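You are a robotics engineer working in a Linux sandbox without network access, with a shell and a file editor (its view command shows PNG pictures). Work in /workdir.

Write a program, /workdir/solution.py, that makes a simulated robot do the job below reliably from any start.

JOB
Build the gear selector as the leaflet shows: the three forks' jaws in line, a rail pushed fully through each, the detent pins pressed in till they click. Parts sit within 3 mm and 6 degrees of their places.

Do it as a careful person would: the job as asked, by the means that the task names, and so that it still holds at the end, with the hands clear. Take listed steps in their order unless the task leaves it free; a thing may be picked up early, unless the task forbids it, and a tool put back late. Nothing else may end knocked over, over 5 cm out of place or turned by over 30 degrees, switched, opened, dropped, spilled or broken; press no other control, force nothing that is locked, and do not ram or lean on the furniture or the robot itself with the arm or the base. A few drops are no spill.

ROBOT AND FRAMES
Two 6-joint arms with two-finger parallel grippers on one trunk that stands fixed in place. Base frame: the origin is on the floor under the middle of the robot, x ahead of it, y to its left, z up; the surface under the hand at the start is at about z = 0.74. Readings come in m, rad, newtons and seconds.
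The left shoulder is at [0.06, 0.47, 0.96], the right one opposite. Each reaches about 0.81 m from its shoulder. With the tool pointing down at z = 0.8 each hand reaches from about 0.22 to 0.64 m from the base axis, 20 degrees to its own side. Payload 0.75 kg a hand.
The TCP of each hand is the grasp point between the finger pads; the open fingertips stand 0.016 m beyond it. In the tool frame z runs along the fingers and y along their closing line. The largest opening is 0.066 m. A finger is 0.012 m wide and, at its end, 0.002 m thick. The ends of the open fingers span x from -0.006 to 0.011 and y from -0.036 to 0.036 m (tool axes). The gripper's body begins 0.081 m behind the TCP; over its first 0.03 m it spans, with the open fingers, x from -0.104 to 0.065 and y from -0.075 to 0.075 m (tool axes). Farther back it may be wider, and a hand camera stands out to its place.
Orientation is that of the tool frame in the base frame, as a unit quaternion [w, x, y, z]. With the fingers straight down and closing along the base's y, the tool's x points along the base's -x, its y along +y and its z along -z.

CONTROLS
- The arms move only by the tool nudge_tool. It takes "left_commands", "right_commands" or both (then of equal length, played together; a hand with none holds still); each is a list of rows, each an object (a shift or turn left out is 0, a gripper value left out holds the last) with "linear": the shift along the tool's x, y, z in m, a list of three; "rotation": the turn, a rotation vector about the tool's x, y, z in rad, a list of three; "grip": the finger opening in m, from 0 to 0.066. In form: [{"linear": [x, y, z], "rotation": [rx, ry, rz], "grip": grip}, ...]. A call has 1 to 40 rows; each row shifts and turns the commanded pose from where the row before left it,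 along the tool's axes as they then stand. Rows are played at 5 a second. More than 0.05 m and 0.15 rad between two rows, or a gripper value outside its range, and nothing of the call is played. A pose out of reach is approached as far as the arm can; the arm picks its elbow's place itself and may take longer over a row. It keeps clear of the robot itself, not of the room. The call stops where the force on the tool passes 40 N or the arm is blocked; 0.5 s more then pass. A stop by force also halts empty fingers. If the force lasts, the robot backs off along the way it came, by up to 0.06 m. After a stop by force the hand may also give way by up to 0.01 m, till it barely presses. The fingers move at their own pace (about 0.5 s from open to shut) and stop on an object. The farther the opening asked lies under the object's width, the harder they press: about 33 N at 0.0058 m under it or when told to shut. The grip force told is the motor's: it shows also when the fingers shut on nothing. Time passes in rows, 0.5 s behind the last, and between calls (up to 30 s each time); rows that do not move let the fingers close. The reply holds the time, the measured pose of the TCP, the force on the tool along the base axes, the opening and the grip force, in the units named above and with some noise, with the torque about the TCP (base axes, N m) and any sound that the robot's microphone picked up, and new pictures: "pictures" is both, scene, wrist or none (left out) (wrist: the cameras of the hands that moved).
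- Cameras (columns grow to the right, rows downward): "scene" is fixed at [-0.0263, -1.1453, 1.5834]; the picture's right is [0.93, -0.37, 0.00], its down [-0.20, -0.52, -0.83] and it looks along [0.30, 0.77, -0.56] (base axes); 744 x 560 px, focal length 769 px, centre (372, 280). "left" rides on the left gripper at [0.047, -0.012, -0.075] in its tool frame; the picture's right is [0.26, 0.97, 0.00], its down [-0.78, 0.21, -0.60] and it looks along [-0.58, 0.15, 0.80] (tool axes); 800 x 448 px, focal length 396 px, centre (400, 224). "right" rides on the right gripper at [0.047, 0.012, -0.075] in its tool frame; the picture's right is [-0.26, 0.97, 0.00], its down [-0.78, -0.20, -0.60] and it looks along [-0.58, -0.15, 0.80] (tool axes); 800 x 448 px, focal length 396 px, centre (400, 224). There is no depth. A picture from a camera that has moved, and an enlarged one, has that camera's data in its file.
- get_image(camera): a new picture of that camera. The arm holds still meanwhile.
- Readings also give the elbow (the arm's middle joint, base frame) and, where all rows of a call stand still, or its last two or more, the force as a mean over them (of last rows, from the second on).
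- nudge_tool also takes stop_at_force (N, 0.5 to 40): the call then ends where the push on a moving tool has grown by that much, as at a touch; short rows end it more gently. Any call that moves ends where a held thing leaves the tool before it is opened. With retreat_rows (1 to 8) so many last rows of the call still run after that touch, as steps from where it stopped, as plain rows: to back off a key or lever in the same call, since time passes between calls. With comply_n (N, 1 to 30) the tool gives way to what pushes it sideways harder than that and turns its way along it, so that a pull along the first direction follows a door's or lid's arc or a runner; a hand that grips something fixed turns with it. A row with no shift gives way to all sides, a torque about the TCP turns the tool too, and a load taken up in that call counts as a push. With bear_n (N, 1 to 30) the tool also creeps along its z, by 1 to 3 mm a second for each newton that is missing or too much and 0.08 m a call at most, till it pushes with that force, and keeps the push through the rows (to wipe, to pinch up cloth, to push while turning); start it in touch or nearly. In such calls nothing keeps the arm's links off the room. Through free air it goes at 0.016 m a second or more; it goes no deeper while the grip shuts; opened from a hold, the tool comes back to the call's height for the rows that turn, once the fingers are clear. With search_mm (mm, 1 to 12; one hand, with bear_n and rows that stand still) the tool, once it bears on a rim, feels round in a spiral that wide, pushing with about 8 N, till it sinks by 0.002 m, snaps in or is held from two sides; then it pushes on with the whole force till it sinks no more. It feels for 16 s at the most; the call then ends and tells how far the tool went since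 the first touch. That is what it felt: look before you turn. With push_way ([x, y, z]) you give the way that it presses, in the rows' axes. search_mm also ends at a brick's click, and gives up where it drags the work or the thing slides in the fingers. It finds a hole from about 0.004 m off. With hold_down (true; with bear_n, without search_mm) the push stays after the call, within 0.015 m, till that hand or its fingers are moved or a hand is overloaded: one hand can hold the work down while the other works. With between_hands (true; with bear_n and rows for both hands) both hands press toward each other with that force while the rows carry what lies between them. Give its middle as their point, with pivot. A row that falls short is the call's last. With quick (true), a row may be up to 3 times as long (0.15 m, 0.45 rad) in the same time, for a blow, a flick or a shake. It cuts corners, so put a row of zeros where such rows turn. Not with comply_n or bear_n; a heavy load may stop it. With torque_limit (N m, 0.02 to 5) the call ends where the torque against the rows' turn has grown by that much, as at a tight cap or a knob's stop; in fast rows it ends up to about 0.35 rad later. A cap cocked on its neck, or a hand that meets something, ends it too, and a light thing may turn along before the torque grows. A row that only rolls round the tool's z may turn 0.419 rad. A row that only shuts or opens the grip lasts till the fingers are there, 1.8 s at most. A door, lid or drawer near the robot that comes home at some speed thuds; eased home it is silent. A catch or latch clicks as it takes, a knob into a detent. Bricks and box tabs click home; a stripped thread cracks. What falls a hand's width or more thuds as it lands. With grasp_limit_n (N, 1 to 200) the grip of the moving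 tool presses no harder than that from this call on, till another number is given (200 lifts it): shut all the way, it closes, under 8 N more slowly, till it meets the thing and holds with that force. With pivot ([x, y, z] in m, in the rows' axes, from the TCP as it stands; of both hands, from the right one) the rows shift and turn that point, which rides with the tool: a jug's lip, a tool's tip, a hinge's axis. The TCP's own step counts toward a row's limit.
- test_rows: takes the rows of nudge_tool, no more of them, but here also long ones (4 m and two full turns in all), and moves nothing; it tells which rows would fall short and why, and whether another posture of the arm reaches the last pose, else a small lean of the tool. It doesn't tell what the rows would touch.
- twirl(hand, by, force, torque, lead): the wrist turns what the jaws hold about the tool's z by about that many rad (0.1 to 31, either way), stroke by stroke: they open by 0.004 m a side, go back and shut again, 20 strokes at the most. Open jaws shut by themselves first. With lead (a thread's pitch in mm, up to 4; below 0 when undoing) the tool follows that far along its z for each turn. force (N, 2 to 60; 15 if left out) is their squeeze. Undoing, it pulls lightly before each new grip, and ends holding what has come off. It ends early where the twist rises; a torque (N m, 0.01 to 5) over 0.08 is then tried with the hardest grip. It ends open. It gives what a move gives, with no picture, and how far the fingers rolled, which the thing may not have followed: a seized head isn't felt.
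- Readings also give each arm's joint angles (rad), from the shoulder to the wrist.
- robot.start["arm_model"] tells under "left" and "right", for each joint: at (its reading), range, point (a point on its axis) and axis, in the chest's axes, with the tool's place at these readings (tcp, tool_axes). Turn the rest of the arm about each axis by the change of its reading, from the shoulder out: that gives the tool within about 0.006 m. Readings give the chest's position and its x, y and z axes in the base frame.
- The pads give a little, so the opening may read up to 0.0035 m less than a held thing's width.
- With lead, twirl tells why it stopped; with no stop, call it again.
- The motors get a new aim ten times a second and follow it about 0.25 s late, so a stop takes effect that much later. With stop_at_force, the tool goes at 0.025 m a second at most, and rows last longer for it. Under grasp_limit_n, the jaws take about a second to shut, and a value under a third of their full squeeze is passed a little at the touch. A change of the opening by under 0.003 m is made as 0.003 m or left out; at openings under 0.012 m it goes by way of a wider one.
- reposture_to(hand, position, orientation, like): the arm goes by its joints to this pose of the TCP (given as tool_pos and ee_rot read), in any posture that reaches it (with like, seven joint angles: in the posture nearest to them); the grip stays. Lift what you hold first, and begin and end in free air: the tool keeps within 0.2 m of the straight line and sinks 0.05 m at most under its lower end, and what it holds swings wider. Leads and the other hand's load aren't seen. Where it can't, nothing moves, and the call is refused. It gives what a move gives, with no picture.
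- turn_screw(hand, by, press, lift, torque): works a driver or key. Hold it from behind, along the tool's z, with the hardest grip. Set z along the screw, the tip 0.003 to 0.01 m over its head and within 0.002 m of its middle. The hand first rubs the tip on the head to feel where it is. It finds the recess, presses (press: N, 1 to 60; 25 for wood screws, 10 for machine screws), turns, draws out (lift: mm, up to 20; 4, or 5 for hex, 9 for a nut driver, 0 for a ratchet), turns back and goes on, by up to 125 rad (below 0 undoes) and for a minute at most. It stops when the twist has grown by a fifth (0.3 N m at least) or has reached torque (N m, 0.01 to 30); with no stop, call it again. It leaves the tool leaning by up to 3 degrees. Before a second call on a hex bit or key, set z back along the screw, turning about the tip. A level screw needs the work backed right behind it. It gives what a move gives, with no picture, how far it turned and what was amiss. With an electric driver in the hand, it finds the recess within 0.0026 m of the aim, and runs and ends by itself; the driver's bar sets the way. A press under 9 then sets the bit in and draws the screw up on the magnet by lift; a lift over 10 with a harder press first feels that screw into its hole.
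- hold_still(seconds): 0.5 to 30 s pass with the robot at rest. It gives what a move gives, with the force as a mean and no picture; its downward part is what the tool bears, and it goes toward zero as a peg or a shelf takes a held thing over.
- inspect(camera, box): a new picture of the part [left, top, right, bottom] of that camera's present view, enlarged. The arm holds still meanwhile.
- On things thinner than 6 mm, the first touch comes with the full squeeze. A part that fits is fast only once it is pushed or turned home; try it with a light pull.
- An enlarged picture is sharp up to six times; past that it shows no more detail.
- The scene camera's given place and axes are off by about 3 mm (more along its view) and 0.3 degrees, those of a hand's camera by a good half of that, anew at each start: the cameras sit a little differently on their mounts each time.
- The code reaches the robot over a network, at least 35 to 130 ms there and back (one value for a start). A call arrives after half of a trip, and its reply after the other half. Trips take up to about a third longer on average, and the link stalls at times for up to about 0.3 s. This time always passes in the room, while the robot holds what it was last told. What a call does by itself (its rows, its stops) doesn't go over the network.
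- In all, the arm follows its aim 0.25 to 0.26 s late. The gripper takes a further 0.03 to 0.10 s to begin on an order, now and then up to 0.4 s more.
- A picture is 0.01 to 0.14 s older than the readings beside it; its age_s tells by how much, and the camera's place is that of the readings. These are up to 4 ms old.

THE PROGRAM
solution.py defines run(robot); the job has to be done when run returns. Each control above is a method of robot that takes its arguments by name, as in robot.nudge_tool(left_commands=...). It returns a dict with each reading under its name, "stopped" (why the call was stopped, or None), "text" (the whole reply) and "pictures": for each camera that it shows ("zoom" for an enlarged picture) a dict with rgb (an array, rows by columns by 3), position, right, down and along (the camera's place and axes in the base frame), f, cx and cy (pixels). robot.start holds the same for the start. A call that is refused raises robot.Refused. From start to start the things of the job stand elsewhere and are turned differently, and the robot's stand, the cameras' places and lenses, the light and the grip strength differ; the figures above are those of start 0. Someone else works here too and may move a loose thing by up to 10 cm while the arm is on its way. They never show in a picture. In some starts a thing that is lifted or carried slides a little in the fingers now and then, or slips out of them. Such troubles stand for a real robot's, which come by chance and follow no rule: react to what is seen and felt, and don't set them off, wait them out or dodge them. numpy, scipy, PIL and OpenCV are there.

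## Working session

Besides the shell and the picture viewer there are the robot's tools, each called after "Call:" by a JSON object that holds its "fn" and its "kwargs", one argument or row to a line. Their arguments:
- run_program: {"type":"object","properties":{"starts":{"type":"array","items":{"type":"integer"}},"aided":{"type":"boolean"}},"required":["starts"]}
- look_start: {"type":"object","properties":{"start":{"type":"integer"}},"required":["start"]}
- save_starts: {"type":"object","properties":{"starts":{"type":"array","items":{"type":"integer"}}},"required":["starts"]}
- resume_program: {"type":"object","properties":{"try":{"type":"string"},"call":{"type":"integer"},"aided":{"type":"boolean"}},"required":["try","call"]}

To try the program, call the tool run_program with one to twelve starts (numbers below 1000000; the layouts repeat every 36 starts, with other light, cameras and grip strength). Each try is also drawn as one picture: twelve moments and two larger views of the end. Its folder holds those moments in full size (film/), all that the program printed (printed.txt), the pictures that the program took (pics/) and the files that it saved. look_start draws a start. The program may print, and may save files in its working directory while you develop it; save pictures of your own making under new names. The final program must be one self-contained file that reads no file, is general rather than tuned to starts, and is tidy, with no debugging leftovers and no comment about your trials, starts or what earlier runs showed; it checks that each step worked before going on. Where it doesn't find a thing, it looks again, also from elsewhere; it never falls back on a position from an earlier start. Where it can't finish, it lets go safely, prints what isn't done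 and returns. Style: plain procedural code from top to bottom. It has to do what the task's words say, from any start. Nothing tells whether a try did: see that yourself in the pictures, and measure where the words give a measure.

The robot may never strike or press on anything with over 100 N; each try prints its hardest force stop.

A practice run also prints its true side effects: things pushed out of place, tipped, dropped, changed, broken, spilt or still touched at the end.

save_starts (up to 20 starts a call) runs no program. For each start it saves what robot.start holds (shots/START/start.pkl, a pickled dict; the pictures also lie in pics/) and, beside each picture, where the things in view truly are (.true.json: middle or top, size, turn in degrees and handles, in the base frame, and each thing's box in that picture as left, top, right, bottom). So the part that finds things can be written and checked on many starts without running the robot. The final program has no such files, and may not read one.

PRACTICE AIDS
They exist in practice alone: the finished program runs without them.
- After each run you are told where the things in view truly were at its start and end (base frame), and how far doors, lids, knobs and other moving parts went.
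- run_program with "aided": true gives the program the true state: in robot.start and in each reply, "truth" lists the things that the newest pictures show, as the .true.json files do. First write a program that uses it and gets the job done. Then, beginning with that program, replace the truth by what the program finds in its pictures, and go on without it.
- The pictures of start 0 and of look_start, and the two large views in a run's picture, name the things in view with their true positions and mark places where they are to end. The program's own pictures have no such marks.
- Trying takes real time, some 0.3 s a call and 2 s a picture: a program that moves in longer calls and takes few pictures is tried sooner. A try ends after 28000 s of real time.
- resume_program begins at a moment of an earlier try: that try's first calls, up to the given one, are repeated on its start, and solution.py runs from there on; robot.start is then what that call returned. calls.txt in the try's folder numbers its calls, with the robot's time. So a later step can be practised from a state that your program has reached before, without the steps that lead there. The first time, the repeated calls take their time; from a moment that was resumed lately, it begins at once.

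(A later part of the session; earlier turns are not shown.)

```bash
cd /workdir; cat src/10_base.py src/20_models.py
```

```text
"""Builds the gear selector: three forks, then three rails, then three detent pins.

Lengths are in mm and angles in rad. The world frame is the housing's: its origin lies on the bench under
the middle of the black plate, y runs along the rails towards the pin holes, z is up. The housing and the
racks serve as a calibration target, from which the arms' joint errors and the cameras' places are found.
"""
import heapq
from contextlib import suppress
from itertools import product
from types import SimpleNamespace as Record

import cv2
import numpy as np
from numpy.linalg import inv, norm
from scipy.spatial.transform import Rotation

HANDS = ("left", "right")
OTHER = {"left": "right", "right": "left"}
X, Y, Z = np.eye(3)
DEG = np.pi / 180
S = Record()  # all that is known during one run


class Trouble(Exception):
    """A step that could not be done as planned."""


# ---------------------------------------------------------------------------------------------- geometry

def unit(v):
    return v / np.maximum(norm(v, axis=-1, keepdims=True), 1e-12)


def pose(p=(0, 0, 0), R=np.eye(3)):
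    T = np.eye(4)
    T[:3, :3], T[:3, 3] = R, p
    return T


def shift(x=0.0, y=0.0, z=0.0):
    return pose((x, y, z))


def turn(axis, angle):
    """The turn about coordinate axis 0, 1 or 2; an array of angles gives an array of poses."""
    i, j = (axis + 1) % 3, (axis + 2) % 3
    T = np.zeros(np.shape(angle) + (4, 4))
    T[..., axis, axis] = T[..., 3, 3] = 1
    T[..., i, i] = T[..., j, j] = np.cos(angle)
    T[..., j, i] = np.sin(angle)
    T[..., i, j] = -np.sin(angle)
    return T


def from_twist(x):
    return pose(x[:3], Rotation.from_rotvec(x[3:]).as_matrix())


def to_twist(T):
    return np.r_[T[:3, 3], Rotation.from_matrix(T[:3, :3]).as_rotvec()]


def adjoint(T):
    """Carries a small twist from the frame T into the frame that T is given in."""
    R = T[:3, :3]
    return np.block([[R, np.cross(T[:3, 3], R.T).T], [np.zeros((3, 3)), R]])


def carry(T, points):
    return points @ np.swapaxes(T[..., :3, :3], -1, -2) + (T[..., None, :3, 3] if T.ndim > 2 else T[:3, 3])


def along_z(p, z, y):
    """The pose at p with its z along z and its y as near to y as can be."""
    z = unit(np.asarray(z, float))
    x = unit(np.cross(y, z) + 1e-9 * X)
    return pose(p, np.c_[x, np.cross(z, x), z])


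def box(x0, x1, y0, y1, z0, z1):
    """One box as a set of boxes. Each has five rows: its three axes, its middle, its half sizes."""
    low, high = np.array([x0, y0, z0], float), np.array([x1, y1, z1], float)
    return np.array([[X, Y, Z, (low + high) / 2, abs(high - low) / 2]])


def carry_boxes(T, boxes):
    out = boxes.copy()
    out[:, :4] = boxes[:, :4] @ T[:3, :3].T
    out[:, 3] += T[:3, 3]
    return out


def box_coordinates(points, boxes):
    axes = boxes[:, :3].reshape(-1, 3)
    middles = (axes * np.repeat(boxes[:, 3], 3, axis=0)).sum(1)
    return (points @ axes.T - middles).reshape(points.shape[:-1] + (len(boxes), 3))


def box_distance(points, boxes):
    """The distance from each point to the nearest box, below 0 inside one."""
    q = abs(box_coordinates(points, boxes)) - boxes[:, 4]
    return (norm(np.maximum(q, 0), axis=-1) + np.minimum(q.max(-1), 0)).min(-1)


def hidden(points, eye, boxes):
    """Which points a box hides from the eye."""
    if not len(boxes) or not len(points):
        return np.zeros(len(points), bool)
    start = box_coordinates(points, boxes)
    way = box_coordinates(eye, boxes) - start + 1e-9
    middle, half = -start / way, boxes[:, 4] / abs(way)
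    enter, leave = (middle - half).max(2), (middle + half).min(2)
    return ((enter < leave) & (leave > 0) & (enter < 1)).any(1)


# -------------------------------------------------------------------------------------------------- arms

BENCH_HEIGHT = 740.0
SHOULDER = {"left": np.array([60.0, 470.0, 959.9]), "right": np.array([60.0, -470.0, 959.9])}
JOINT_SIGN = {"left": np.array([-1, 1, 1, -1, 1, -1]), "right": np.ones(6)}
JOINT_INDEX = [0, 1, 3, 4, 5, 6]
UPPER_ARM, FOREARM, HAND_LENGTH, ELBOW_BEND = 305.9, 300.1, 199.7, 0.1959
JOINT_LOW = np.array([-2.2, -1.7, 0.40, -2.95, 0.22, -2.95])
JOINT_HIGH = np.array([2.2, 1.15, 2.95, 2.95, 2.1, 2.95])


def links(hand, q):
    """Base-frame poses of the turret, upper arm, forearm, wrist and tool; q may hold many postures."""
    turret = pose(SHOULDER[hand]) @ turn(2, q[..., 0])
    upper = turret @ turn(1, q[..., 1] + ELBOW_BEND)
    fore = upper @ shift(z=UPPER_ARM) @ turn(1, q[..., 2] - ELBOW_BEND)
    wrist = fore @ shift(z=FOREARM) @ turn(2, q[..., 3])
    tool = wrist @ turn(1, q[..., 4]) @ turn(2, q[..., 5]) @ shift(z=HAND_LENGTH)
    return turret, upper, fore, wrist, tool


def joint_twists(frames):
    """Each joint's axis as a column: the twist that a unit turn of it gives to the rest of the arm."""
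    turret, upper, fore, wrist, tool = frames
    axes = np.array([turret[:3, 2], upper[:3, 1], fore[:3, 1], wrist[:3, 2], wrist[:3, 1], tool[:3, 2]])
    points = np.array([T[:3, 3] for T in (turret, upper, fore, wrist, wrist, wrist)])
    return np.c_[np.cross(points, axes), axes].T


def solve_joints(hand, T):
    """The posture for one or many base-frame tool poses; past full stretch the elbow comes out straight."""
    w = T[..., :3, 3] - HAND_LENGTH * T[..., :3, 2] - SHOULDER[hand]
    waist = np.arctan2(w[..., 1], w[..., 0])
    cosine = ((w * w).sum(-1) - UPPER_ARM ** 2 - FOREARM ** 2) / (2 * UPPER_ARM * FOREARM)
    bend = np.arccos(np.clip(cosine, -1, 1))
    lean = (np.arctan2(norm(w[..., :2], axis=-1), w[..., 2])
            - np.arctan2(FOREARM * np.sin(bend), UPPER_ARM + FOREARM * np.cos(bend)))
    M = turn(1, -lean - bend) @ turn(2, -waist) @ T
    return np.stack([waist, lean - ELBOW_BEND, bend + ELBOW_BEND, np.arctan2(M[..., 1, 2], M[..., 0, 2]),
                     np.arccos(np.clip(M[..., 2, 2], -1, 1)), np.arctan2(M[..., 2, 1], -M[..., 2, 0])], -1)


def tool_pose(hand, q=None):
    """The tool's true world pose, at the true posture q or as the arm stands."""
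    return S.base @ links(hand, posture(hand) if q is None else q)[-1]


def posture(hand):
    return S.arm[hand].reading + S.errors[JOINT_ERRORS[hand]]


def posture_for(hand, T):
    return solve_joints(hand, inv(S.base) @ T)


def in_range(hand, q):
    reading = q - S.errors[JOINT_ERRORS[hand]]
    return ((reading > JOINT_LOW) & (reading < JOINT_HIGH)).all(-1)


# ------------------------------------------------------------------------------------------------ models
# An edge sample has six rows: its place, its direction, the normals of the two faces that meet there, the
# side that is known to be brighter, and (1, 0, 0) if it shows only as an outline.

NOTHING = np.zeros(3)


def line_edges(a, b, normals=(NOTHING, NOTHING), bright=NOTHING, smooth=False, trim=0.0, step=3.0):
    a, b = np.array(a, float), np.array(b, float)
    length = norm(b - a)
    count = max(1, round((length - 2 * trim) / step))
    spots = trim + (np.arange(count) + 0.5) / count * (length - 2 * trim)
    return [(a + s * unit(b - a), unit(b - a), *normals, bright, smooth * X) for s in spots]


def circle_edges(middle, normal, radius, bright=0, count=16):
    rays = [np.cos(a) * X + np.sin(a) * np.cross(normal, X) for a in np.arange(count) * 2 * np.pi / count]
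    return [(middle + radius * r, np.cross(normal, r), normal, normal, bright * r, NOTHING) for r in rays]


def rectangle_edges(x0, x1, y0, y1, z, bright=0, trim=2.0):
    corners = [(x0, y0, z), (x1, y0, z), (x1, y1, z), (x0, y1, z)]
    return [e for k, out in enumerate((-Y, X, Y, -X))
            for e in line_edges(corners[k], corners[(k + 1) % 4], bright=bright * out, trim=trim)]


def loft_edges(rings, step=2.0):
    """The convex edges of a solid that runs through rings of corners, counterclockwise about its axis."""
    rings = np.array(rings, float)
    ahead = np.roll(rings, -1, axis=1)
    axis = unit(rings[-1].mean(0) - rings[0].mean(0))
    sides = unit(np.cross(ahead[:-1] - rings[:-1], rings[1:] - rings[:-1]))
    faces = np.concatenate([[0 * rings[0] - axis], sides, [0 * rings[0] + axis]])
    found = []
    for k, m in np.ndindex(rings.shape[:2]):
        found.append((rings[k, m], ahead[k, m], faces[k, m], faces[k + 1, m], -1))
        if k < len(sides):
            found.append((rings[k, m], rings[k + 1, m], sides[k, m - 1], sides[k, m], 1))
    return [e for a, b, n1, n2, sense in found if sense * np.cross(n1, n2) @ (b - a) > 1e-6
            for e in line_edges(a, b, (n1, n2), smooth=n1 @ n2 > 0.9, step=step)]


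def slab_edges(outline, half):
    """A solid with this outline in x and z, reaching so far to both sides in y."""
    return loft_edges([[(x, y, z) for x, z in outline] for y in (half, -half)])


def round_edges(profile, step=2.0):
    """A solid of revolution about z from its (z, radius) corners."""
    angles = np.arange(24) * 2 * np.pi / 24
    return loft_edges([np.c_[r * np.cos(angles), r * np.sin(angles), 0 * angles + z] for z, r in profile], step)


def make_model(edges, boxes, core=1.0, **more):
    """The boxes hold the thing; shrunk, and narrowed to the core of a round thing, they hide what is behind.

    A part also has a middle, a key point that goes in first, and details (place, radius) worth a close look.
    """
    boxes = np.concatenate(boxes)
    screens = boxes.copy()
    screens[:, 4] = np.maximum(screens[:, 4] * (core, core, 1) - 0.4, 0.1)
    return Record(edges=np.array(edges), boxes=boxes, screens=screens, **more)


FLOOR, BORE_HEIGHT, BRIDGE_TOP, POCKET_TOP = 20.0, 40.0, 60.0, 28.0
WALL_FACE, PIN_ROW = -101.8, 70.0
LANES = (-38.0, 0.0, 38.0)
POCKET_ROWS = (22.0, -20.0, -62.0)


def fixture_model():
    """The housing on its plate, with the three racks beside it."""
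    edges, boxes = [], []

    def block(x0, x1, y0, y1, z0, z1, trim=2.0, foot=0, posts=False):
        boxes.append(box(x0, x1, y0, y1, z0, z1))
        edges.extend(rectangle_edges(x0, x1, y0, y1, z1, trim=trim))
        if foot is not None:
            edges.extend(rectangle_edges(x0, x1, y0, y1, max(z0, 0.5), foot, trim))
        for x, y in product((x0, x1), (y0, y1)) if posts else ():
            edges.extend(line_edges((x, y, z0), (x, y, z1), trim=trim))

    def pocket(x0, x1, y0, y1, z0, z1, wall=3.0):
        edges.extend(rectangle_edges(x0, x1, y0, y1, z1) + rectangle_edges(x0, x1, y0, y1, z0)
                     + rectangle_edges(x0 + wall, x1 - wall, y0 + wall, y1 - wall, z1 - 1.2, trim=1.5))
        boxes.extend([box(x0, x0 + wall, y0, y1, z0, z1), box(x1 - wall, x1, y0, y1, z0, z1),
                      box(x0, x1, y0, y0 + wall, z0, z1), box(x0, x1, y1 - wall, y1, z0, z1)])

    block(-75.8, 75.8, -121.8, 121.8, 0, 12.1, foot=1, posts=True)
    block(-64, 64, -107.1, 101.1, 12.1, 19.9, trim=6, foot=-1)
    block(-57.9, 57.9, WALL_FACE, -88.2, FLOOR, 54.8, trim=4, posts=True)
    block(-57.9, 57.9, 82.8, 95.8, FLOOR, 60.1, trim=4, posts=True)
    block(-57.9, 57.9, 58, 82.8, 49.2, 60.1, trim=4, posts=True)
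    for side in (-1, 1):
        block(*sorted((side * 57.5, side * 60.6)), -88.2, 82.8, FLOOR, 29.8, trim=4)
        for y in (-114, 114):
            edges += circle_edges(np.array([side * 68, y, 14.8]), Z, 4.0, -1, 8)
        for y in (-60, 55):
            edges += circle_edges(np.array([side * 70, y, 18.9]), Z, 3.0, 0, 8)
            boxes.append(box(side * 62, side * 75, y - 6, y + 6, 12, 19))
    for x in LANES:
        edges += circle_edges(np.array([x, PIN_ROW, 59.4]), Z, 6.1, 1)
        for y, normal in ((WALL_FACE, -Y), (-88.2, Y), (95.8, Y)):
            edges += circle_edges(np.array([x, y, BORE_HEIGHT]), normal, 7.6)
    for (x0, x1), y in zip(((-57.2, -4.7), (-19.2, 19.2), (4.7, 57.2)), POCKET_ROWS):
        pocket(x0, x1, y - 15.3, y + 15.3, FLOOR, POCKET_TOP)

    block(1, 169, 173.1, 247, 0, 4.1, foot=None)
    for x, y1 in ((25, 225.8), (85, 240.3), (145, 240.3)):
        pocket(x - 15.5, x + 15.5, 187, y1, 4.1, 12.5)
    for x, y in product((55, 115), (179, 239)):
        edges += circle_edges(np.array([x, y, 6.8]), Z, 3.2, 0, 6)
    block(-68.1, -32, 153.1, 297.2, 0, 16, trim=3, posts=True)
    for y in (177, 225, 273):
        edges += circle_edges(np.array([-50, y, 16]), Z, 6.5, 1)
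    block(70, 190, -340, -190, 0, 3.8, foot=None)
    for y in (-213, -317.3):
        boxes.append(box(72, 188, y - 5, y + 5, 3.8, 16))
        for x0, x1 in ((72, 81.2), (94.8, 123.2), (136.8, 165.2), (178.8, 188)):
            block(x0, x1, y - 5, y + 5, 16, 21.3, trim=1, foot=None)
    return make_model(edges, boxes)


def fork_model(crank):
    """Origin under the hub, y along the bore, z up; the jaws stand crank mm towards x."""
    edges = slab_edges([(-15.9, 0), (15.9, 0), (15.9, 23.7), (12, 32), (-12, 32), (-15.9, 23.7)], 11.6)
    boxes = [box(-16, 16, -11.7, 11.7, 0, 24), box(-12, 12, -11.7, 11.7, 24, 32)]
    for side in (-1, 1):
        edges += circle_edges(np.array([0, side * 11.6, BORE_HEIGHT - FLOOR]), side * Y, 7.8)
        x0, x1 = sorted((crank + side * 28.2, crank + side * 38.8))
        edges += slab_edges([(x0, 92.4), (x1, 92.4), (x1, 109.9), (x0, 109.9)], 6.0)
        boxes.append(box(x0, x1, -6, 6, 92.4, 110))
    arc = np.linspace(-84, 84, 13) * DEG
    edges += slab_edges([(crank + r * np.sin(a), 96.1 - r * np.cos(a)) for r, angles in ((38, arc), (30, arc[::-1])) for a in angles], 5.0)
    boxes += [carry_boxes(shift(crank, 0, 96.1) @ turn(1, -a), box(-8, 8, -5, 5, -38, -30)) for a in arc[1::2]]
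    if crank:
        edges += slab_edges([(-12, 32), (12.5, 32), (31.3, 58.7), (9.5, 71.7)], 5.0)
        edges += slab_edges([(15.9, 0), (31, 0), (31, 7.2), (15.9, 7.2)], 11.6)
        boxes += [carry_boxes(shift(0.5, 0, 32) @ turn(1, 30 * DEG), box(-11, 11, -5, 5, -5, 38)), box(16, 31, -11.7, 11.7, 0, 7.2)]
    else:
        edges += slab_edges([(-10.8, 32), (10.8, 32), (10.8, 61), (-10.8, 61)], 5.0)
        boxes.append(box(-10.8, 10.8, -5, 5, 32, 62))
    edges = np.array(edges)
    outside = [box_distance(edges[:, 0] + edges[:, k], np.concatenate(boxes)) > 0.1 for k in (2, 3)]
    middle = np.array([crank * 0.7, 0, 58])
    return make_model(edges[outside[0] & outside[1]], boxes, round=False, middle=middle, key=NOTHING, details=[(middle, 72)])


RAIL_LENGTH, KNOB_LENGTH, PIN_LENGTH, HEAD_LENGTH = 225.0, 25.0, 27.5, 12.0


def rail_model():
    """Origin at the knob's free end, z towards the tip."""
    profile = [(0, 7.5), (1.5, 9), (KNOB_LENGTH - 1, 9), (KNOB_LENGTH, 8), (KNOB_LENGTH, 6), (191.5, 6), (194.5, 4.2), (198.5, 4.2),
               (201.5, 6), (RAIL_LENGTH - 6, 6), (RAIL_LENGTH, 3.5)]
    return make_model(round_edges(profile, 3.0), [box(-9, 9, -9, 9, 0, KNOB_LENGTH), box(-6, 6, -6, 6, KNOB_LENGTH, RAIL_LENGTH)],
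                      core=0.75, round=True, middle=RAIL_LENGTH / 2 * Z, key=RAIL_LENGTH * Z, details=[(32 * Z, 45), (193 * Z, 45)])


def pin_model():
    """Origin on top of the head, z towards the tip."""
    profile = [(0, 8), (1, 9), (HEAD_LENGTH, 9), (HEAD_LENGTH, 6), (23.5, 6), (24.5, 5)]
    return make_model(round_edges(profile, 1.0), [box(-9, 9, -9, 9, 0, HEAD_LENGTH), box(-6, 6, -6, 6, HEAD_LENGTH, PIN_LENGTH - 2)],
                      core=0.75, round=True, middle=10.0 * Z, key=PIN_LENGTH * Z, details=[(12 * Z, 30)])


def leaflet_model():
    """Origin in the middle of the card's lower edge, x away from the reader."""
    lean = turn(1, 30 * DEG)
    card = lean @ turn(1, -90 * DEG)
    edges = np.array(rectangle_edges(6, 303, -210, 210, 2, bright=-1, trim=5))[::2] @ card[:3, :3].T
    return make_model(edges, [carry_boxes(lean, box(-1, 40, -213, 213, 0, 306)), box(30, 195, -213, 213, 0, 60)])


LEAFLET = leaflet_model()
FIXTURES = fixture_model()
MODELS = {"cranked fork": fork_model(38.0), "straight fork": fork_model(0.0), "rail": rail_model(), "pin": pin_model()}


# A finger's section at some z of the tool: its x from and to, and its two faces beyond the opening.
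FINGER_PROFILE = np.array([(-72, -21, 22, 8, 30), (-46, -28, 30, 6, 30), (-33, -23, 21, 5, 25), (-20, -17, 17.5, 3.5, 18),
                           (0, -9, 13, 0.5, 8), (16, -3, 9.5, 0, 3)])
HAND_BOXES = np.concatenate([box(-19, 19, -76, 76, -98, -72), box(19, 63, -27, 27, -96, -72), box(-107, -35, -22, 22, -136, -96),
                             box(-35, 15, -22, 22, -131, -98), box(-32, 32, -32, 32, -225, -131)])
LINK_BOXES = (box(-70, 70, -70, 70, -130, 30), box(-45, 45, -45, 45, 0, UPPER_ARM + 20), box(-32, 32, -32, 32, -20, FOREARM))


def finger_section(z):
    return [np.interp(z, FINGER_PROFILE[:, 0], column) for column in FINGER_PROFILE[:, 1:].T]


def finger_boxes(opening):
    """The fingers in the tool frame, in slices from the tip to the root."""
    boxes, levels = [], (16, 10, 3, -5, -14, -24, -35, -48, -72)
    for side, (z0, z1) in product((-1, 1), zip(levels, levels[1:])):
        x0, x1, inner, outer = finger_section(max(z1, -46))
        boxes.append(box(x0, x1, side * (opening / 2 + inner - 1), side * (opening / 2 + outer), z0, z1))
    return np.concatenate(boxes)


def arm_boxes(hand, q=None):
    frames = links(hand, posture(hand) if q is None else q)
    gripper = np.concatenate([HAND_BOXES, finger_boxes(S.arm[hand].opening)])
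    return np.concatenate([carry_boxes(S.base @ T, b) for T, b in zip(frames[:3] + frames[4:], LINK_BOXES + (gripper,))])
```

```bash
cd /workdir; cat src/30_vision.py src/40_motion.py
```

```text
# ------------------------------------------------------------------------------------------------ vision

def make_view(camera, picture):
    """A picture with what is known of its camera, and with the arms as they stood."""
    rgb = picture["rgb"].astype(np.float32)
    red, green, blue = rgb.transpose(2, 0, 1)
    shades = np.dstack([rgb.mean(2), 1.5 * (red - green), blue - (red + green) / 2])
    view = Record(camera=camera, rgb=picture["rgb"], shades=cv2.GaussianBlur(shades, (0, 0), 0.6), f=picture["f"],
                  centre=np.array([picture["cx"], picture["cy"]]), size=np.array(rgb.shape[1::-1]),
                  told=told_pose(picture), grain=None, maps=None)
    if camera in HANDS:
        view.reading = solve_joints(camera, view.told @ inv(S.mount[camera]))
    if S.base is not None:
        view.T, view.readings = predict_camera(view)[0], {hand: arm.reading for hand, arm in S.arm.items()}
        view.arms = np.concatenate([arm_boxes(hand) for hand in HANDS])
        view.arms[:, 4] += 1.5
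        view.arms = view.arms[[box_distance(view.T[:3, 3], b[None]) > 1 for b in view.arms]]
    return view


def told_pose(picture):
    axes = np.c_[picture["right"], picture["down"], picture["along"]]
    return pose(1000 * np.array(picture["position"]), Rotation.from_matrix(axes).as_matrix())


def project(view, points):
    """Pixels and depths of world points."""
    inside = (points - view.T[:3, 3]) @ view.T[:3, :3]
    return view.centre + view.f * inside[..., :2] / np.maximum(inside[..., 2:], 1.0), inside[..., 2]


def pixel_rays(view, pixels):
    flat = (np.asarray(pixels, float) - view.centre) / view.f
    return unit(np.concatenate([flat, np.ones(flat.shape[:-1] + (1,))], -1) @ view.T[:3, :3].T)


def in_picture(view, pixels, depths):
    return (depths > 25) & ((pixels > 4) & (pixels < view.size - 4)).all(-1)


def shown_edges(model, T, view, screens=None):
    """The edge samples of a model at T that a view should show, with their pixels and normals there."""
    edges = model.edges
    eye = carry(inv(T), view.T[:3, 3])
    sight = unit(eye - edges[:, 0])
    first, second = (sight * edges[:, 2]).sum(1), (sight * edges[:, 3]).sum(1)
    outline = first * second <= 0
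    faced = np.where(edges[:, 5, 0] > 0, outline, (np.maximum(first, second) > 0.15) | (first == 0))
    faced &= abs((sight * edges[:, 1]).sum(1)) < 0.97
    edges, outline = edges[faced], outline[faced]
    points = carry(T, edges[:, 0])
    pixels, depths = project(view, points)
    keep = in_picture(view, pixels, depths)
    if screens is not None:
        lifted = edges[keep, 0] + 0.5 * (edges[keep, 2] + edges[keep, 3])
        keep[keep] = ~(hidden(lifted, eye, model.screens) | hidden(carry(T, lifted), view.T[:3, 3], screens))
    edges, points, pixels = edges[keep], points[keep], pixels[keep]
    normals = unit(project(view, points + 0.1 * edges[:, 1] @ T[:3, :3].T)[0] - pixels)[:, ::-1] * (1, -1)
    bright, outward = (np.sign(((project(view, points + 0.1 * side @ T[:3, :3].T)[0] - pixels) * normals).sum(1).round(6))
                       for side in (edges[:, 4], edges[:, 2] + edges[:, 3]))
    return Record(points=edges[:, 0], pixels=pixels, normals=normals, bright=bright, outward=outward * outline[keep],
                  weight=np.where(outline[keep], 1.0, 0.5), scale=view.f / depths[keep])


def find_edges(view, shown, reach):
    """How far along its normal the likeliest edge lies from each sample, in pixels, and how clear it is."""
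    step = max(0.5, reach / 16)
    offsets = np.arange(-reach - 2 * step, reach + 2.01 * step, step)
    across = shown.pixels[:, None] + offsets[:, None] * shown.normals[:, None] - 0.5
    profile = 0
    for aside in (-1.2, 0, 1.2):
        spots = (across + aside * max(1, step) * shown.normals[:, None, ::-1] * (1, -1)).astype(np.float32)
        profile = profile + cv2.remap(view.shades, spots, None, cv2.INTER_LINEAR, borderMode=cv2.BORDER_REPLICATE) / 3
    change = profile[:, 2:] - profile[:, :-2]
    slope = norm(change, axis=2)
    slope[shown.bright[:, None] * change[..., 0] < -0.5 * slope] = 0
    peak = (slope[:, 1:-1] >= slope[:, :-2]) & (slope[:, 1:-1] > slope[:, 2:])
    contrast = slope[:, 1:-1] / (profile[:, 2:-2, 0] + 40) / min(1, 2 * step)
    clear = peak * contrast ** 2 / (contrast ** 2 + 0.05 ** 2) * np.sqrt(np.minimum(contrast / 0.3, 1))
    best = np.argmax(clear * np.exp(-1.5 * (offsets[2:-2] / reach) ** 2), 1)
    rows = np.arange(len(best))
    before, top, after = (slope[rows, best + k] for k in range(3))
    between = np.clip(0.5 * (before - after) / np.minimum(before - 2 * top + after, -1e-6), -1, 1)
    return offsets[best + 2] + step * between, clear[rows, best]


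def fit(model, T, views, belief, screens, reaches, slack=0.01):
    """Moves a model from T onto the edges that the views show; belief is the information held about T.

    Each view may be off sideways by about the slack, and may show things a little fat or thin. Gives the
    pose, the information that the views add, and for each view the edge found and the edge looked for.
    """
    start, faults = T, np.zeros((len(views), 3))
    information, found, sought = np.zeros((6, 6)), np.zeros(len(views)), np.zeros(len(views))
    for reach in reaches:
        matches = []
        for k, view in enumerate(views):
            shown = shown_edges(model, T, view, np.concatenate([screens, view.arms]))
            if len(shown.points) >= 8:
                shown.effects = np.c_[shown.normals, shown.outward] * shown.scale[:, None]
                shown.pixels = shown.pixels + (shown.effects @ faults[k])[:, None] * shown.normals
                shown.reach = max(2.5, reach * np.median(shown.scale))
                offsets, shown.clear = find_edges(view, shown, shown.reach)
                matches.append((k, shown, (shown.pixels * shown.normals).sum(1) + offsets))
        for _ in range(3):
            information, pull, found, sought, ties = np.zeros((6, 6)), np.zeros(6), 0 * found, 0 * sought, []
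            for k, shown, target in matches:
                into = inv(views[k].T) @ T
                inside = carry(into, shown.points)
                flat = inside[:, :2] / inside[:, 2:]
                miss = target - ((views[k].centre + views[k].f * flat) * shown.normals).sum(1)
                slope = views[k].f / inside[:, 2:] * np.c_[shown.normals, -(shown.normals * flat).sum(1)] @ into[:3, :3]
                J = np.c_[slope, np.cross(shown.points, slope), shown.effects]
                rest = (miss - shown.effects @ faults[k]) / shown.reach
                weight = shown.weight * shown.clear / (1 + (rest / 0.3) ** 2)
                weight *= min(1, 40 / max(weight.sum(), 1)) / (0.5 ** 2 + (0.25 * shown.scale) ** 2)
                A = J.T @ (np.c_[J, miss] * weight[:, None])
                tie = np.linalg.solve(A[6:, 6:9] + np.diag(np.array([slack, slack, 0.15]) ** -2), np.delete(A[6:], (6, 7, 8), 1))
                information += A[:6, :6] - A[:6, 6:9] @ tie[:, :6]
                pull += A[:6, 9] - A[:6, 6:9] @ tie[:, 6]
                found[k], sought[k] = shown.weight @ (shown.clear * np.exp(-0.5 * (rest / 0.45) ** 2)), shown.weight.sum()
                ties.append((k, tie))
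            step = np.linalg.solve(information + belief, pull + belief @ to_twist(inv(T) @ start))
            T = T @ from_twist(step)
            for k, tie in ties:
                faults[k] = tie @ np.r_[-step, 1]
    return Record(T=T, information=information, found=found, sought=sought, count=sought.sum(),
                  quality=found.sum() / max(sought.sum(), 1))


def believe(*spreads):
    """The information about a pose whose shifts (mm) and turns (degrees) are known so well."""
    return np.diag(1 / (np.array(spreads) * (1, 1, 1, DEG, DEG, DEG)) ** 2)


def grain(view):
    """The direction of the edges about each pixel, as a vector of twice their normal's angle."""
    if view.grain is None:
        smooth = cv2.GaussianBlur(view.shades, (0, 0), 0.7)
        gx, gy = cv2.Sobel(smooth, -1, 1, 0) / 8, cv2.Sobel(smooth, -1, 0, 1) / 8
        doubled = np.dstack([(gx * gx - gy * gy).sum(2), 2 * (gx * gy).sum(2)])
        size = norm(doubled, axis=2) + 1e-6
        contrast = size / (smooth[..., 0] + 40) ** 2
        view.grain = cv2.GaussianBlur(doubled * (contrast / (contrast + 0.03 ** 2) / size)[..., None], (0, 0), 1.5)
    return view.grain


def agreement(view, pixels, normals):
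    """How well the picture's edges at these pixels lie across these normals, from -1 to 1."""
    spots = np.clip(pixels, 0, view.size - 1).astype(int)
    there = grain(view)[spots[..., 1], spots[..., 0]] * in_picture(view, pixels, np.inf)[..., None]
    return there[..., 0] * (normals[..., 0] ** 2 - normals[..., 1] ** 2) + there[..., 1] * 2 * normals.prod(-1)


# ------------------------------------------------------------------------------------------- calibration
# The unknown errors: the base's place in the world, each arm's joint offsets, each camera's seat.

JOINT_ERRORS = {"left": slice(6, 12), "right": slice(12, 18)}
CAMERA_ERRORS = {"left": slice(18, 24), "right": slice(24, 30), "scene": slice(30, 36)}
ERROR_SPREADS = np.r_[15, 15, 1.5, 3e-4, 3e-4, 0.03, [0.04] * 12, ([2.0] * 3 + [0.004] * 3) * 2, 4, 4, 8, [0.006] * 3]
MODEL_SLACK = np.diag(np.repeat([0.25, 0.0008], 3) ** 2)


def predict_camera(view):
    """A view's world pose by the calibration, and how a change of each error would move it."""
    J = np.zeros((6, len(S.errors)))
    J[:, :6] = np.eye(6)
    T = view.told
    if view.camera in HANDS:
        frames = links(view.camera, view.reading + S.errors[JOINT_ERRORS[view.camera]])
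        J[:, JOINT_ERRORS[view.camera]] = adjoint(S.base) @ joint_twists(frames)
        T = frames[-1] @ S.mount[view.camera]
    T = S.base @ T @ from_twist(S.errors[CAMERA_ERRORS[view.camera]])
    J[:, CAMERA_ERRORS[view.camera]] = adjoint(T)
    return T, J


def calibrate():
    """Solves for the errors from all the views that were placed against the fixtures."""
    for _ in range(4):
        information = np.diag(ERROR_SPREADS ** -2.0)
        pull = -information @ S.errors
        for fix in S.fixes:
            T, J = predict_camera(fix)
            miss = to_twist(fix.T @ inv(T))
            weight = fix.weight / (1 + miss @ fix.weight @ miss / 30) if fix.used else fix.weight
            fix.used = True
            information += J.T @ weight @ J
            pull += J.T @ weight @ miss
        S.covariance = inv(information)
        S.errors = S.errors + S.covariance @ pull
        S.base = from_twist(S.errors[:6]) @ S.first_base


def swing_onto_fixtures(view, reach=70):
    """Turns a view whose aim is only roughly known till the fixtures' edges meet the picture's."""
    field = np.pad(grain(view), ((reach, reach), (reach, reach), (0, 0)))
    start, best = view.T, (0, view.T)
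    for roll, closer in product(np.arange(-6, 7, 2) * DEG, (-10, 0, 10)):
        view.T = start @ shift(z=closer) @ turn(2, roll)
        shown = shown_edges(FIXTURES, np.eye(4), view, view.arms)
        score = np.zeros((2 * reach + 1, 2 * reach + 1), np.float32)
        for (x, y), (a, b) in zip(shown.pixels[::2].astype(int), shown.normals[::2]):
            score += field[y:y + len(score), x:x + len(score)] @ np.float32([a * a - b * b, 2 * a * b])
        if score.max() > best[0]:
            middle = shown.pixels.mean(0)
            moved = middle + np.unravel_index(score.argmax(), score.shape)[::-1] - reach
            swing = np.cross(pixel_rays(view, moved), pixel_rays(view, middle)) @ view.T[:3, :3]
            best = (score.max(), view.T @ from_twist(np.r_[NOTHING, swing]))
    view.T = best[1]


def localise(view, keep=False):
    """Places a view against the fixtures if it shows enough of them, and adds it to the calibration."""
    predicted, J = predict_camera(view)
    covariance = J @ S.covariance @ J.T + 4 * MODEL_SLACK
    doubt = np.sqrt(np.trace(covariance[:3, :3]))
    if doubt > 6 and view.camera in HANDS:
        swing_onto_fixtures(view)
    reaches = (8, 6, 4, 3, 2, 1.2, 0.8) if doubt > 3 else (2.5, 1.5, 0.8)
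    result = fit(FIXTURES, np.eye(4), [view], inv(covariance), part_screens(), reaches)
    view.quality, view.count = result.quality, result.count
    view.placed = result.count >= 60 and result.quality >= 0.3
    if not view.placed:
        view.T = predicted
        return view
    view.T = inv(result.T) @ view.T
    weight = inv(inv(result.information + believe(1e3, 1e3, 1e3, 90, 90, 90)) + MODEL_SLACK)
    S.fixes.append(Record(camera=view.camera, told=view.told, reading=getattr(view, "reading", None), T=view.T,
                          weight=weight, used=False))
    if not keep:
        calibrate()
    return view


def find_housing(picture):
    """Seeks the fixtures over the whole bench in the scene picture, and starts the calibration there."""
    view = make_view("scene", picture)
    view.T, best = view.told, (0, None)
    shifts = np.array([(x, y, 0) for x in np.arange(-180, 181, 4.0) for y in np.arange(-280, 281, 4.0)])
    for yaw in np.arange(-12, 13, 3) * DEG:
        T = shift(420, 0, BENCH_HEIGHT) @ turn(2, yaw)
        shown = shown_edges(FIXTURES, T, view, np.zeros((0, 5, 3)))
        score = sum(agreement(view, project(view, point + shifts)[0], normal)
                    for point, normal in zip(carry(T, shown.points[::9]), shown.normals[::9]))
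        if score.max() > best[0]:
            best = (score.max(), pose(shifts[score.argmax()]) @ T)
    S.base = S.first_base = inv(best[1])
    S.errors, S.covariance, S.fixes = np.zeros(36), np.diag(ERROR_SPREADS ** 2), []
    return localise(make_view("scene", picture))


def part_screens(but=None):
    return np.concatenate([np.zeros((0, 5, 3))] + [carry_boxes(part.T, MODELS[part.kind].screens)
                                                    for part in S.parts if part is not but])


# ------------------------------------------------------------------------------------------------ motion
# The joints lag behind their aims by a sag and by friction, which depends on the way they last moved. Each
# aim is set ahead by that lag; what error remains is trimmed out on the last stretch of a fine move.

LAG_BY_TORQUE = np.array([0, 3.25, 1.2, 10, 5, 10]) * 1e-3
LAG_MIDDLE = np.array([0, 1.0, 2.0, 0, 0, 0]) * 1e-3
FRICTION = np.array([2.6, 8.0, 6.0, 3.0, 3.0, 2.5]) * 1e-3
FRICTION_BY_TORQUE = np.array([0, 1.65, 0.3, 0, 0, 0]) * 1e-3
FULLY_OPEN = 66.0


def read_joints(reply, hand):
    """The joint readings, which come in coarse steps, refined by the tool's and the elbow's."""
    q = np.array(reply[hand + "_joint angles"])[JOINT_INDEX] * JOINT_SIGN[hand]
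    frames = links(hand, q)
    twists, tool, elbow = joint_twists(frames), frames[-1][:3, 3], frames[2][:3, 3]
    turned = Rotation.from_quat(np.roll(reply[hand + "_ee_rot"], -1)) * Rotation.from_matrix(frames[-1][:3, :3]).inv()
    miss = np.r_[1000 * np.array(reply[hand + "_tool_pos"]) - tool, 1000 * np.array(reply[hand + "_elbow"]) - elbow,
                 turned.as_rotvec(), np.zeros(6)]
    slopes = np.r_[twists[:3] + np.cross(twists[3:].T, tool).T, (twists[:3] + np.cross(twists[3:].T, elbow).T) * (1, 1, 0, 0, 0, 0),
                   twists[3:], np.eye(6)]
    weights = np.repeat([10, 3, 1200, 1600, 1600], 3)
    return q + np.linalg.lstsq(slopes * weights[:, None], miss * weights, rcond=None)[0]


def note(reply):
    """Takes in the readings of a reply."""
    for hand, arm in S.arm.items():
        arm.reading = read_joints(reply, hand)
        arm.opening = 1000 * reply[hand + "_opening"]
        if arm.held is not None:
            arm.held.T = tool_pose(hand) @ inv(arm.held.grasp)
    return reply


def gravity_torques(hand, q):
    frames = links(hand, q)
    lumps = ((frames[2][:3, 3], 0.80, 2), (frames[3][:3, 3], 0.78, 3), (frames[4][:3, 3], 0.38, 6))
    twists, torques = joint_twists(frames), np.zeros(6)
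    for point, mass, joints in lumps:
        weight = -9.81e-3 * mass * Z
        torques[:joints] += (np.r_[weight, np.cross(point, weight)] @ twists)[:joints]
    return torques


def lag(hand, reading, way):
    """Reading less aim for joints that have last moved this way (1 or -1, or 0 for slack ones)."""
    torques = gravity_torques(hand, reading)
    return LAG_MIDDLE + LAG_BY_TORQUE * torques - way * (FRICTION + FRICTION_BY_TORQUE * abs(torques))


def reposture(hand, reading):
    """Goes by the joints to a posture as it reads; this also makes the commanded pose known."""
    arm = S.arm[hand]
    T = links(hand, reading)[-1]
    like = np.insert(reading * JOINT_SIGN[hand], 2, 0.0)
    arm.way = np.sign(reading - arm.reading)
    note(S.robot.reposture_to(hand=hand, position=list(T[:3, 3] / 1000), like=list(like),
                              orientation=list(np.roll(Rotation.from_matrix(T[:3, :3]).as_quat(), 1))))
    arm.command, arm.aim, arm.planned, arm.trim, arm.synced = T, reading, arm.reading, np.eye(4), True


def rows_to(hand, aim, steady=False):
    """The rows that take the commanded pose on to a posture. The robot keeps four decimals of each.

    The arm follows small turns only in jerks, so a steady move leaves them out.
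    """
    arm = S.arm[hand]
    step = to_twist(inv(arm.command) @ arm.trim @ links(hand, aim)[-1])
    if (norm(step[:3]) > 48 or norm(step[3:]) > 0.14) and abs(aim - arm.aim).max() > 0.01:
        return rows_to(hand, (arm.aim + aim) / 2) + rows_to(hand, aim)
    step = np.r_[step[:3].round(1), step[3:].round(4) * (not steady or norm(step[3:]) > 0.009)]
    arm.command, arm.aim = arm.command @ from_twist(step), aim
    return [{"linear": list(step[:3] / 1000), "rotation": list(step[3:])}]


def follow(hand, path, grip=None, steady=False):
    """Moves through true postures, one a row."""
    arm, rows = S.arm[hand], []
    for reading in np.array(path) - S.errors[JOINT_ERRORS[hand]]:
        change = reading - arm.planned
        moving = (change * arm.way > 0) | (abs(change) > 0.002)
        way = np.where(moving, np.sign(change), arm.way)
        ahead = lag(hand, reading, way)
        if not rows and way[1] != arm.way[1]:
            rows += rows_to(hand, np.where(way != arm.way, arm.planned - ahead, arm.aim))
        rows += rows_to(hand, np.where(moving, reading - ahead, arm.aim), steady)
        arm.planned, arm.way = np.where(moving, reading, arm.planned), way
    if grip is not None:
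        rows[0]["grip"] = grip / 1000
    play(hand, rows + [{}])


def play(hand, rows):
    for k in range(0, len(rows), 40):
        reply = note(S.robot.nudge_tool(**{hand + "_commands": rows[k:k + 40]}))
        if reply["stopped"]:
            S.arm[hand].synced = False
            raise Trouble(f"the {hand} arm was stopped: {reply['stopped']}")


def joint_steps(hand, nodes, speed=28.0):
    """Postures along straight joint moves through nodes, so many mm a row, easing in and out."""
    fine = np.concatenate([np.linspace(a, b, 20, endpoint=False) for a, b in zip(nodes, nodes[1:])] + [nodes[-1:]])
    places = links(hand, fine)[-1][:, :3, 3]
    effort = np.maximum(norm(np.diff(places, axis=0), axis=1), 260 * norm(np.diff(fine, axis=0), axis=1))
    covered = np.r_[0, np.cumsum(effort + 1e-9)]
    count = int(covered[-1] / speed) + 3
    pace = np.minimum(1, np.minimum(np.arange(count) + 1, count - np.arange(count)) / 3)
    spots = np.cumsum(pace) / pace.sum() * covered[-1]
    return np.array([np.interp(spots, covered, column) for column in fine.T]).T


def straight_steps(hand, start, end, step=8.0):
    """Postures along the straight line between two world poses of the tool."""
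    twist = to_twist(inv(start) @ end)
    count = int(max(norm(twist[:3]), 200 * norm(twist[3:])) / step) + 1
    return posture_for(hand, np.array([start @ from_twist(twist * (k + 1) / count) for k in range(count)]))


def go_straight(hand, end, step=8.0, grip=None):
    if not S.arm[hand].synced:
        reposture(hand, S.arm[hand].reading)
    follow(hand, straight_steps(hand, tool_pose(hand), end, step), grip, steady=True)


def about(point, spin):
    """The turn by a rotation vector about a point."""
    return pose(point) @ from_twist(np.r_[NOTHING, spin]) @ pose(-point)


def steer(hand, advance, correction):
    """Moves the aim on by a small shift and a small correction, both in the world; the correction stays."""
    arm, before = S.arm[hand], S.arm[hand].reading
    arm.trim = inv(S.base) @ correction @ S.base @ arm.trim
    step = to_twist(inv(arm.command) @ inv(S.base) @ pose(advance) @ correction @ S.base @ arm.command)
    step = np.r_[step[:3].round(1), step[3:].round(4)]
    arm.command = arm.command @ from_twist(step)
    arm.aim = solve_joints(hand, inv(arm.trim) @ arm.command)
    play(hand, [{"linear": list(step[:3] / 1000), "rotation": list(step[3:])}, {}])
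    arm.planned, arm.way = arm.reading, np.where(abs(arm.reading - before) > 0.0015, np.sign(arm.reading - before), arm.way)


def creep(hand, end, way, key, step, lead, beyond=0.0, slack=0.0):
    """Steers a key point of the moving tool along the line that leads to a pose, and on beyond it.

    It ends early when the tool is held up and the aim has got ahead by the lead. Sideways errors within the
    slack are left to what guides the tool. Gives the distance that is left.
    """
    behind = 0.0
    while True:
        tool = tool_pose(hand)
        miss = carry(end, key) - carry(tool, key)
        left, spin = miss @ way, to_twist(end @ inv(tool))[3:]
        if left < 0.3 - beyond or behind >= lead:
            return left
        aside = miss - left * way
        spin *= 0.8 * (norm(spin) > 0.008 and left > (25 if slack else 3 * step) and behind < step / 2)
        advance = min(step, max(left + beyond, 0.8))
        steer(hand, advance * way, pose(0.6 * max(norm(aside) - slack, 0) * unit(aside)) @ about(carry(tool, key), spin))
        behind = max(0.0, behind + advance - 1.5 * (carry(tool_pose(hand), key) - carry(tool, key)) @ way)


def stir(hand, way, key):
    """Wriggles a held part that has caught on a rim, under the push that it has, till it slips on."""
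    start, last = carry(tool_pose(hand), key), np.eye(4)
    across = along_z(NOTHING, way, X)
    for k in range(12):
        wriggle = pose(carry(across @ turn(2, 1.1 * k), (0.5 + 0.3 * k) * X)) @ about(start, (-1) ** k * min(0.02 + 0.005 * k, 0.04) * way)
        steer(hand, NOTHING, wriggle @ inv(last))
        last = wriggle
        if (carry(tool_pose(hand), key) - start) @ way > 1.5:
            break
    steer(hand, NOTHING, inv(last))


def relax(hand):
    """Sets the aim to where the arm pushes on nothing."""
    arm = S.arm[hand]
    if not arm.synced:
        reposture(hand, arm.reading)
    arm.planned, arm.way, arm.trim = arm.reading, np.zeros(6), np.eye(4)
    note(S.robot.nudge_tool(**{hand + "_commands": rows_to(hand, arm.reading - lag(hand, arm.reading, 0)) + [{}]}))


def set_grip(hand, opening):
    note(S.robot.nudge_tool(**{hand + "_commands": [{"grip": opening / 1000}, {}, {}]}))
    return S.arm[hand].opening


def picture_from(camera):
    note(S.robot.hold_still(seconds=0.5))
    return localise(make_view(camera, S.robot.get_image(camera=camera)["pictures"][camera]))


def enlarge(view, corners):
    """An enlarged part of what a camera shows, which has just given this view."""
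    zoom = make_view(view.camera, S.robot.inspect(camera=view.camera, box=[int(c) for c in corners])["pictures"]["zoom"])
    zoom.T = view.T @ inv(view.told) @ zoom.told
    return zoom


def close_views(camera, part):
    """A camera's enlarged views of those details of a part that it should see."""
    view, model, views = picture_from(camera), MODELS[part.kind], []
    shown = shown_edges(model, part.T, view, np.concatenate([view.arms, all_screens(part)]))
    for middle, radius in model.details:
        pixel, depth = project(view, carry(part.T, middle))
        if depth < 25 or (norm(shown.points - middle, axis=1) < radius).sum() < 10:
            continue
        half = view.size * np.clip(radius * view.f / depth / view.size[1], 1 / 12, 1 / 2)
        low = np.clip(pixel - half, 0, view.size - 2 * half)
        if half[1] < 0.4 * view.size[1]:
            views.append(enlarge(view, [*low, *(low + 2 * half)]))
        elif not any(view is other for other in views):
            views.append(view)
    return views
```

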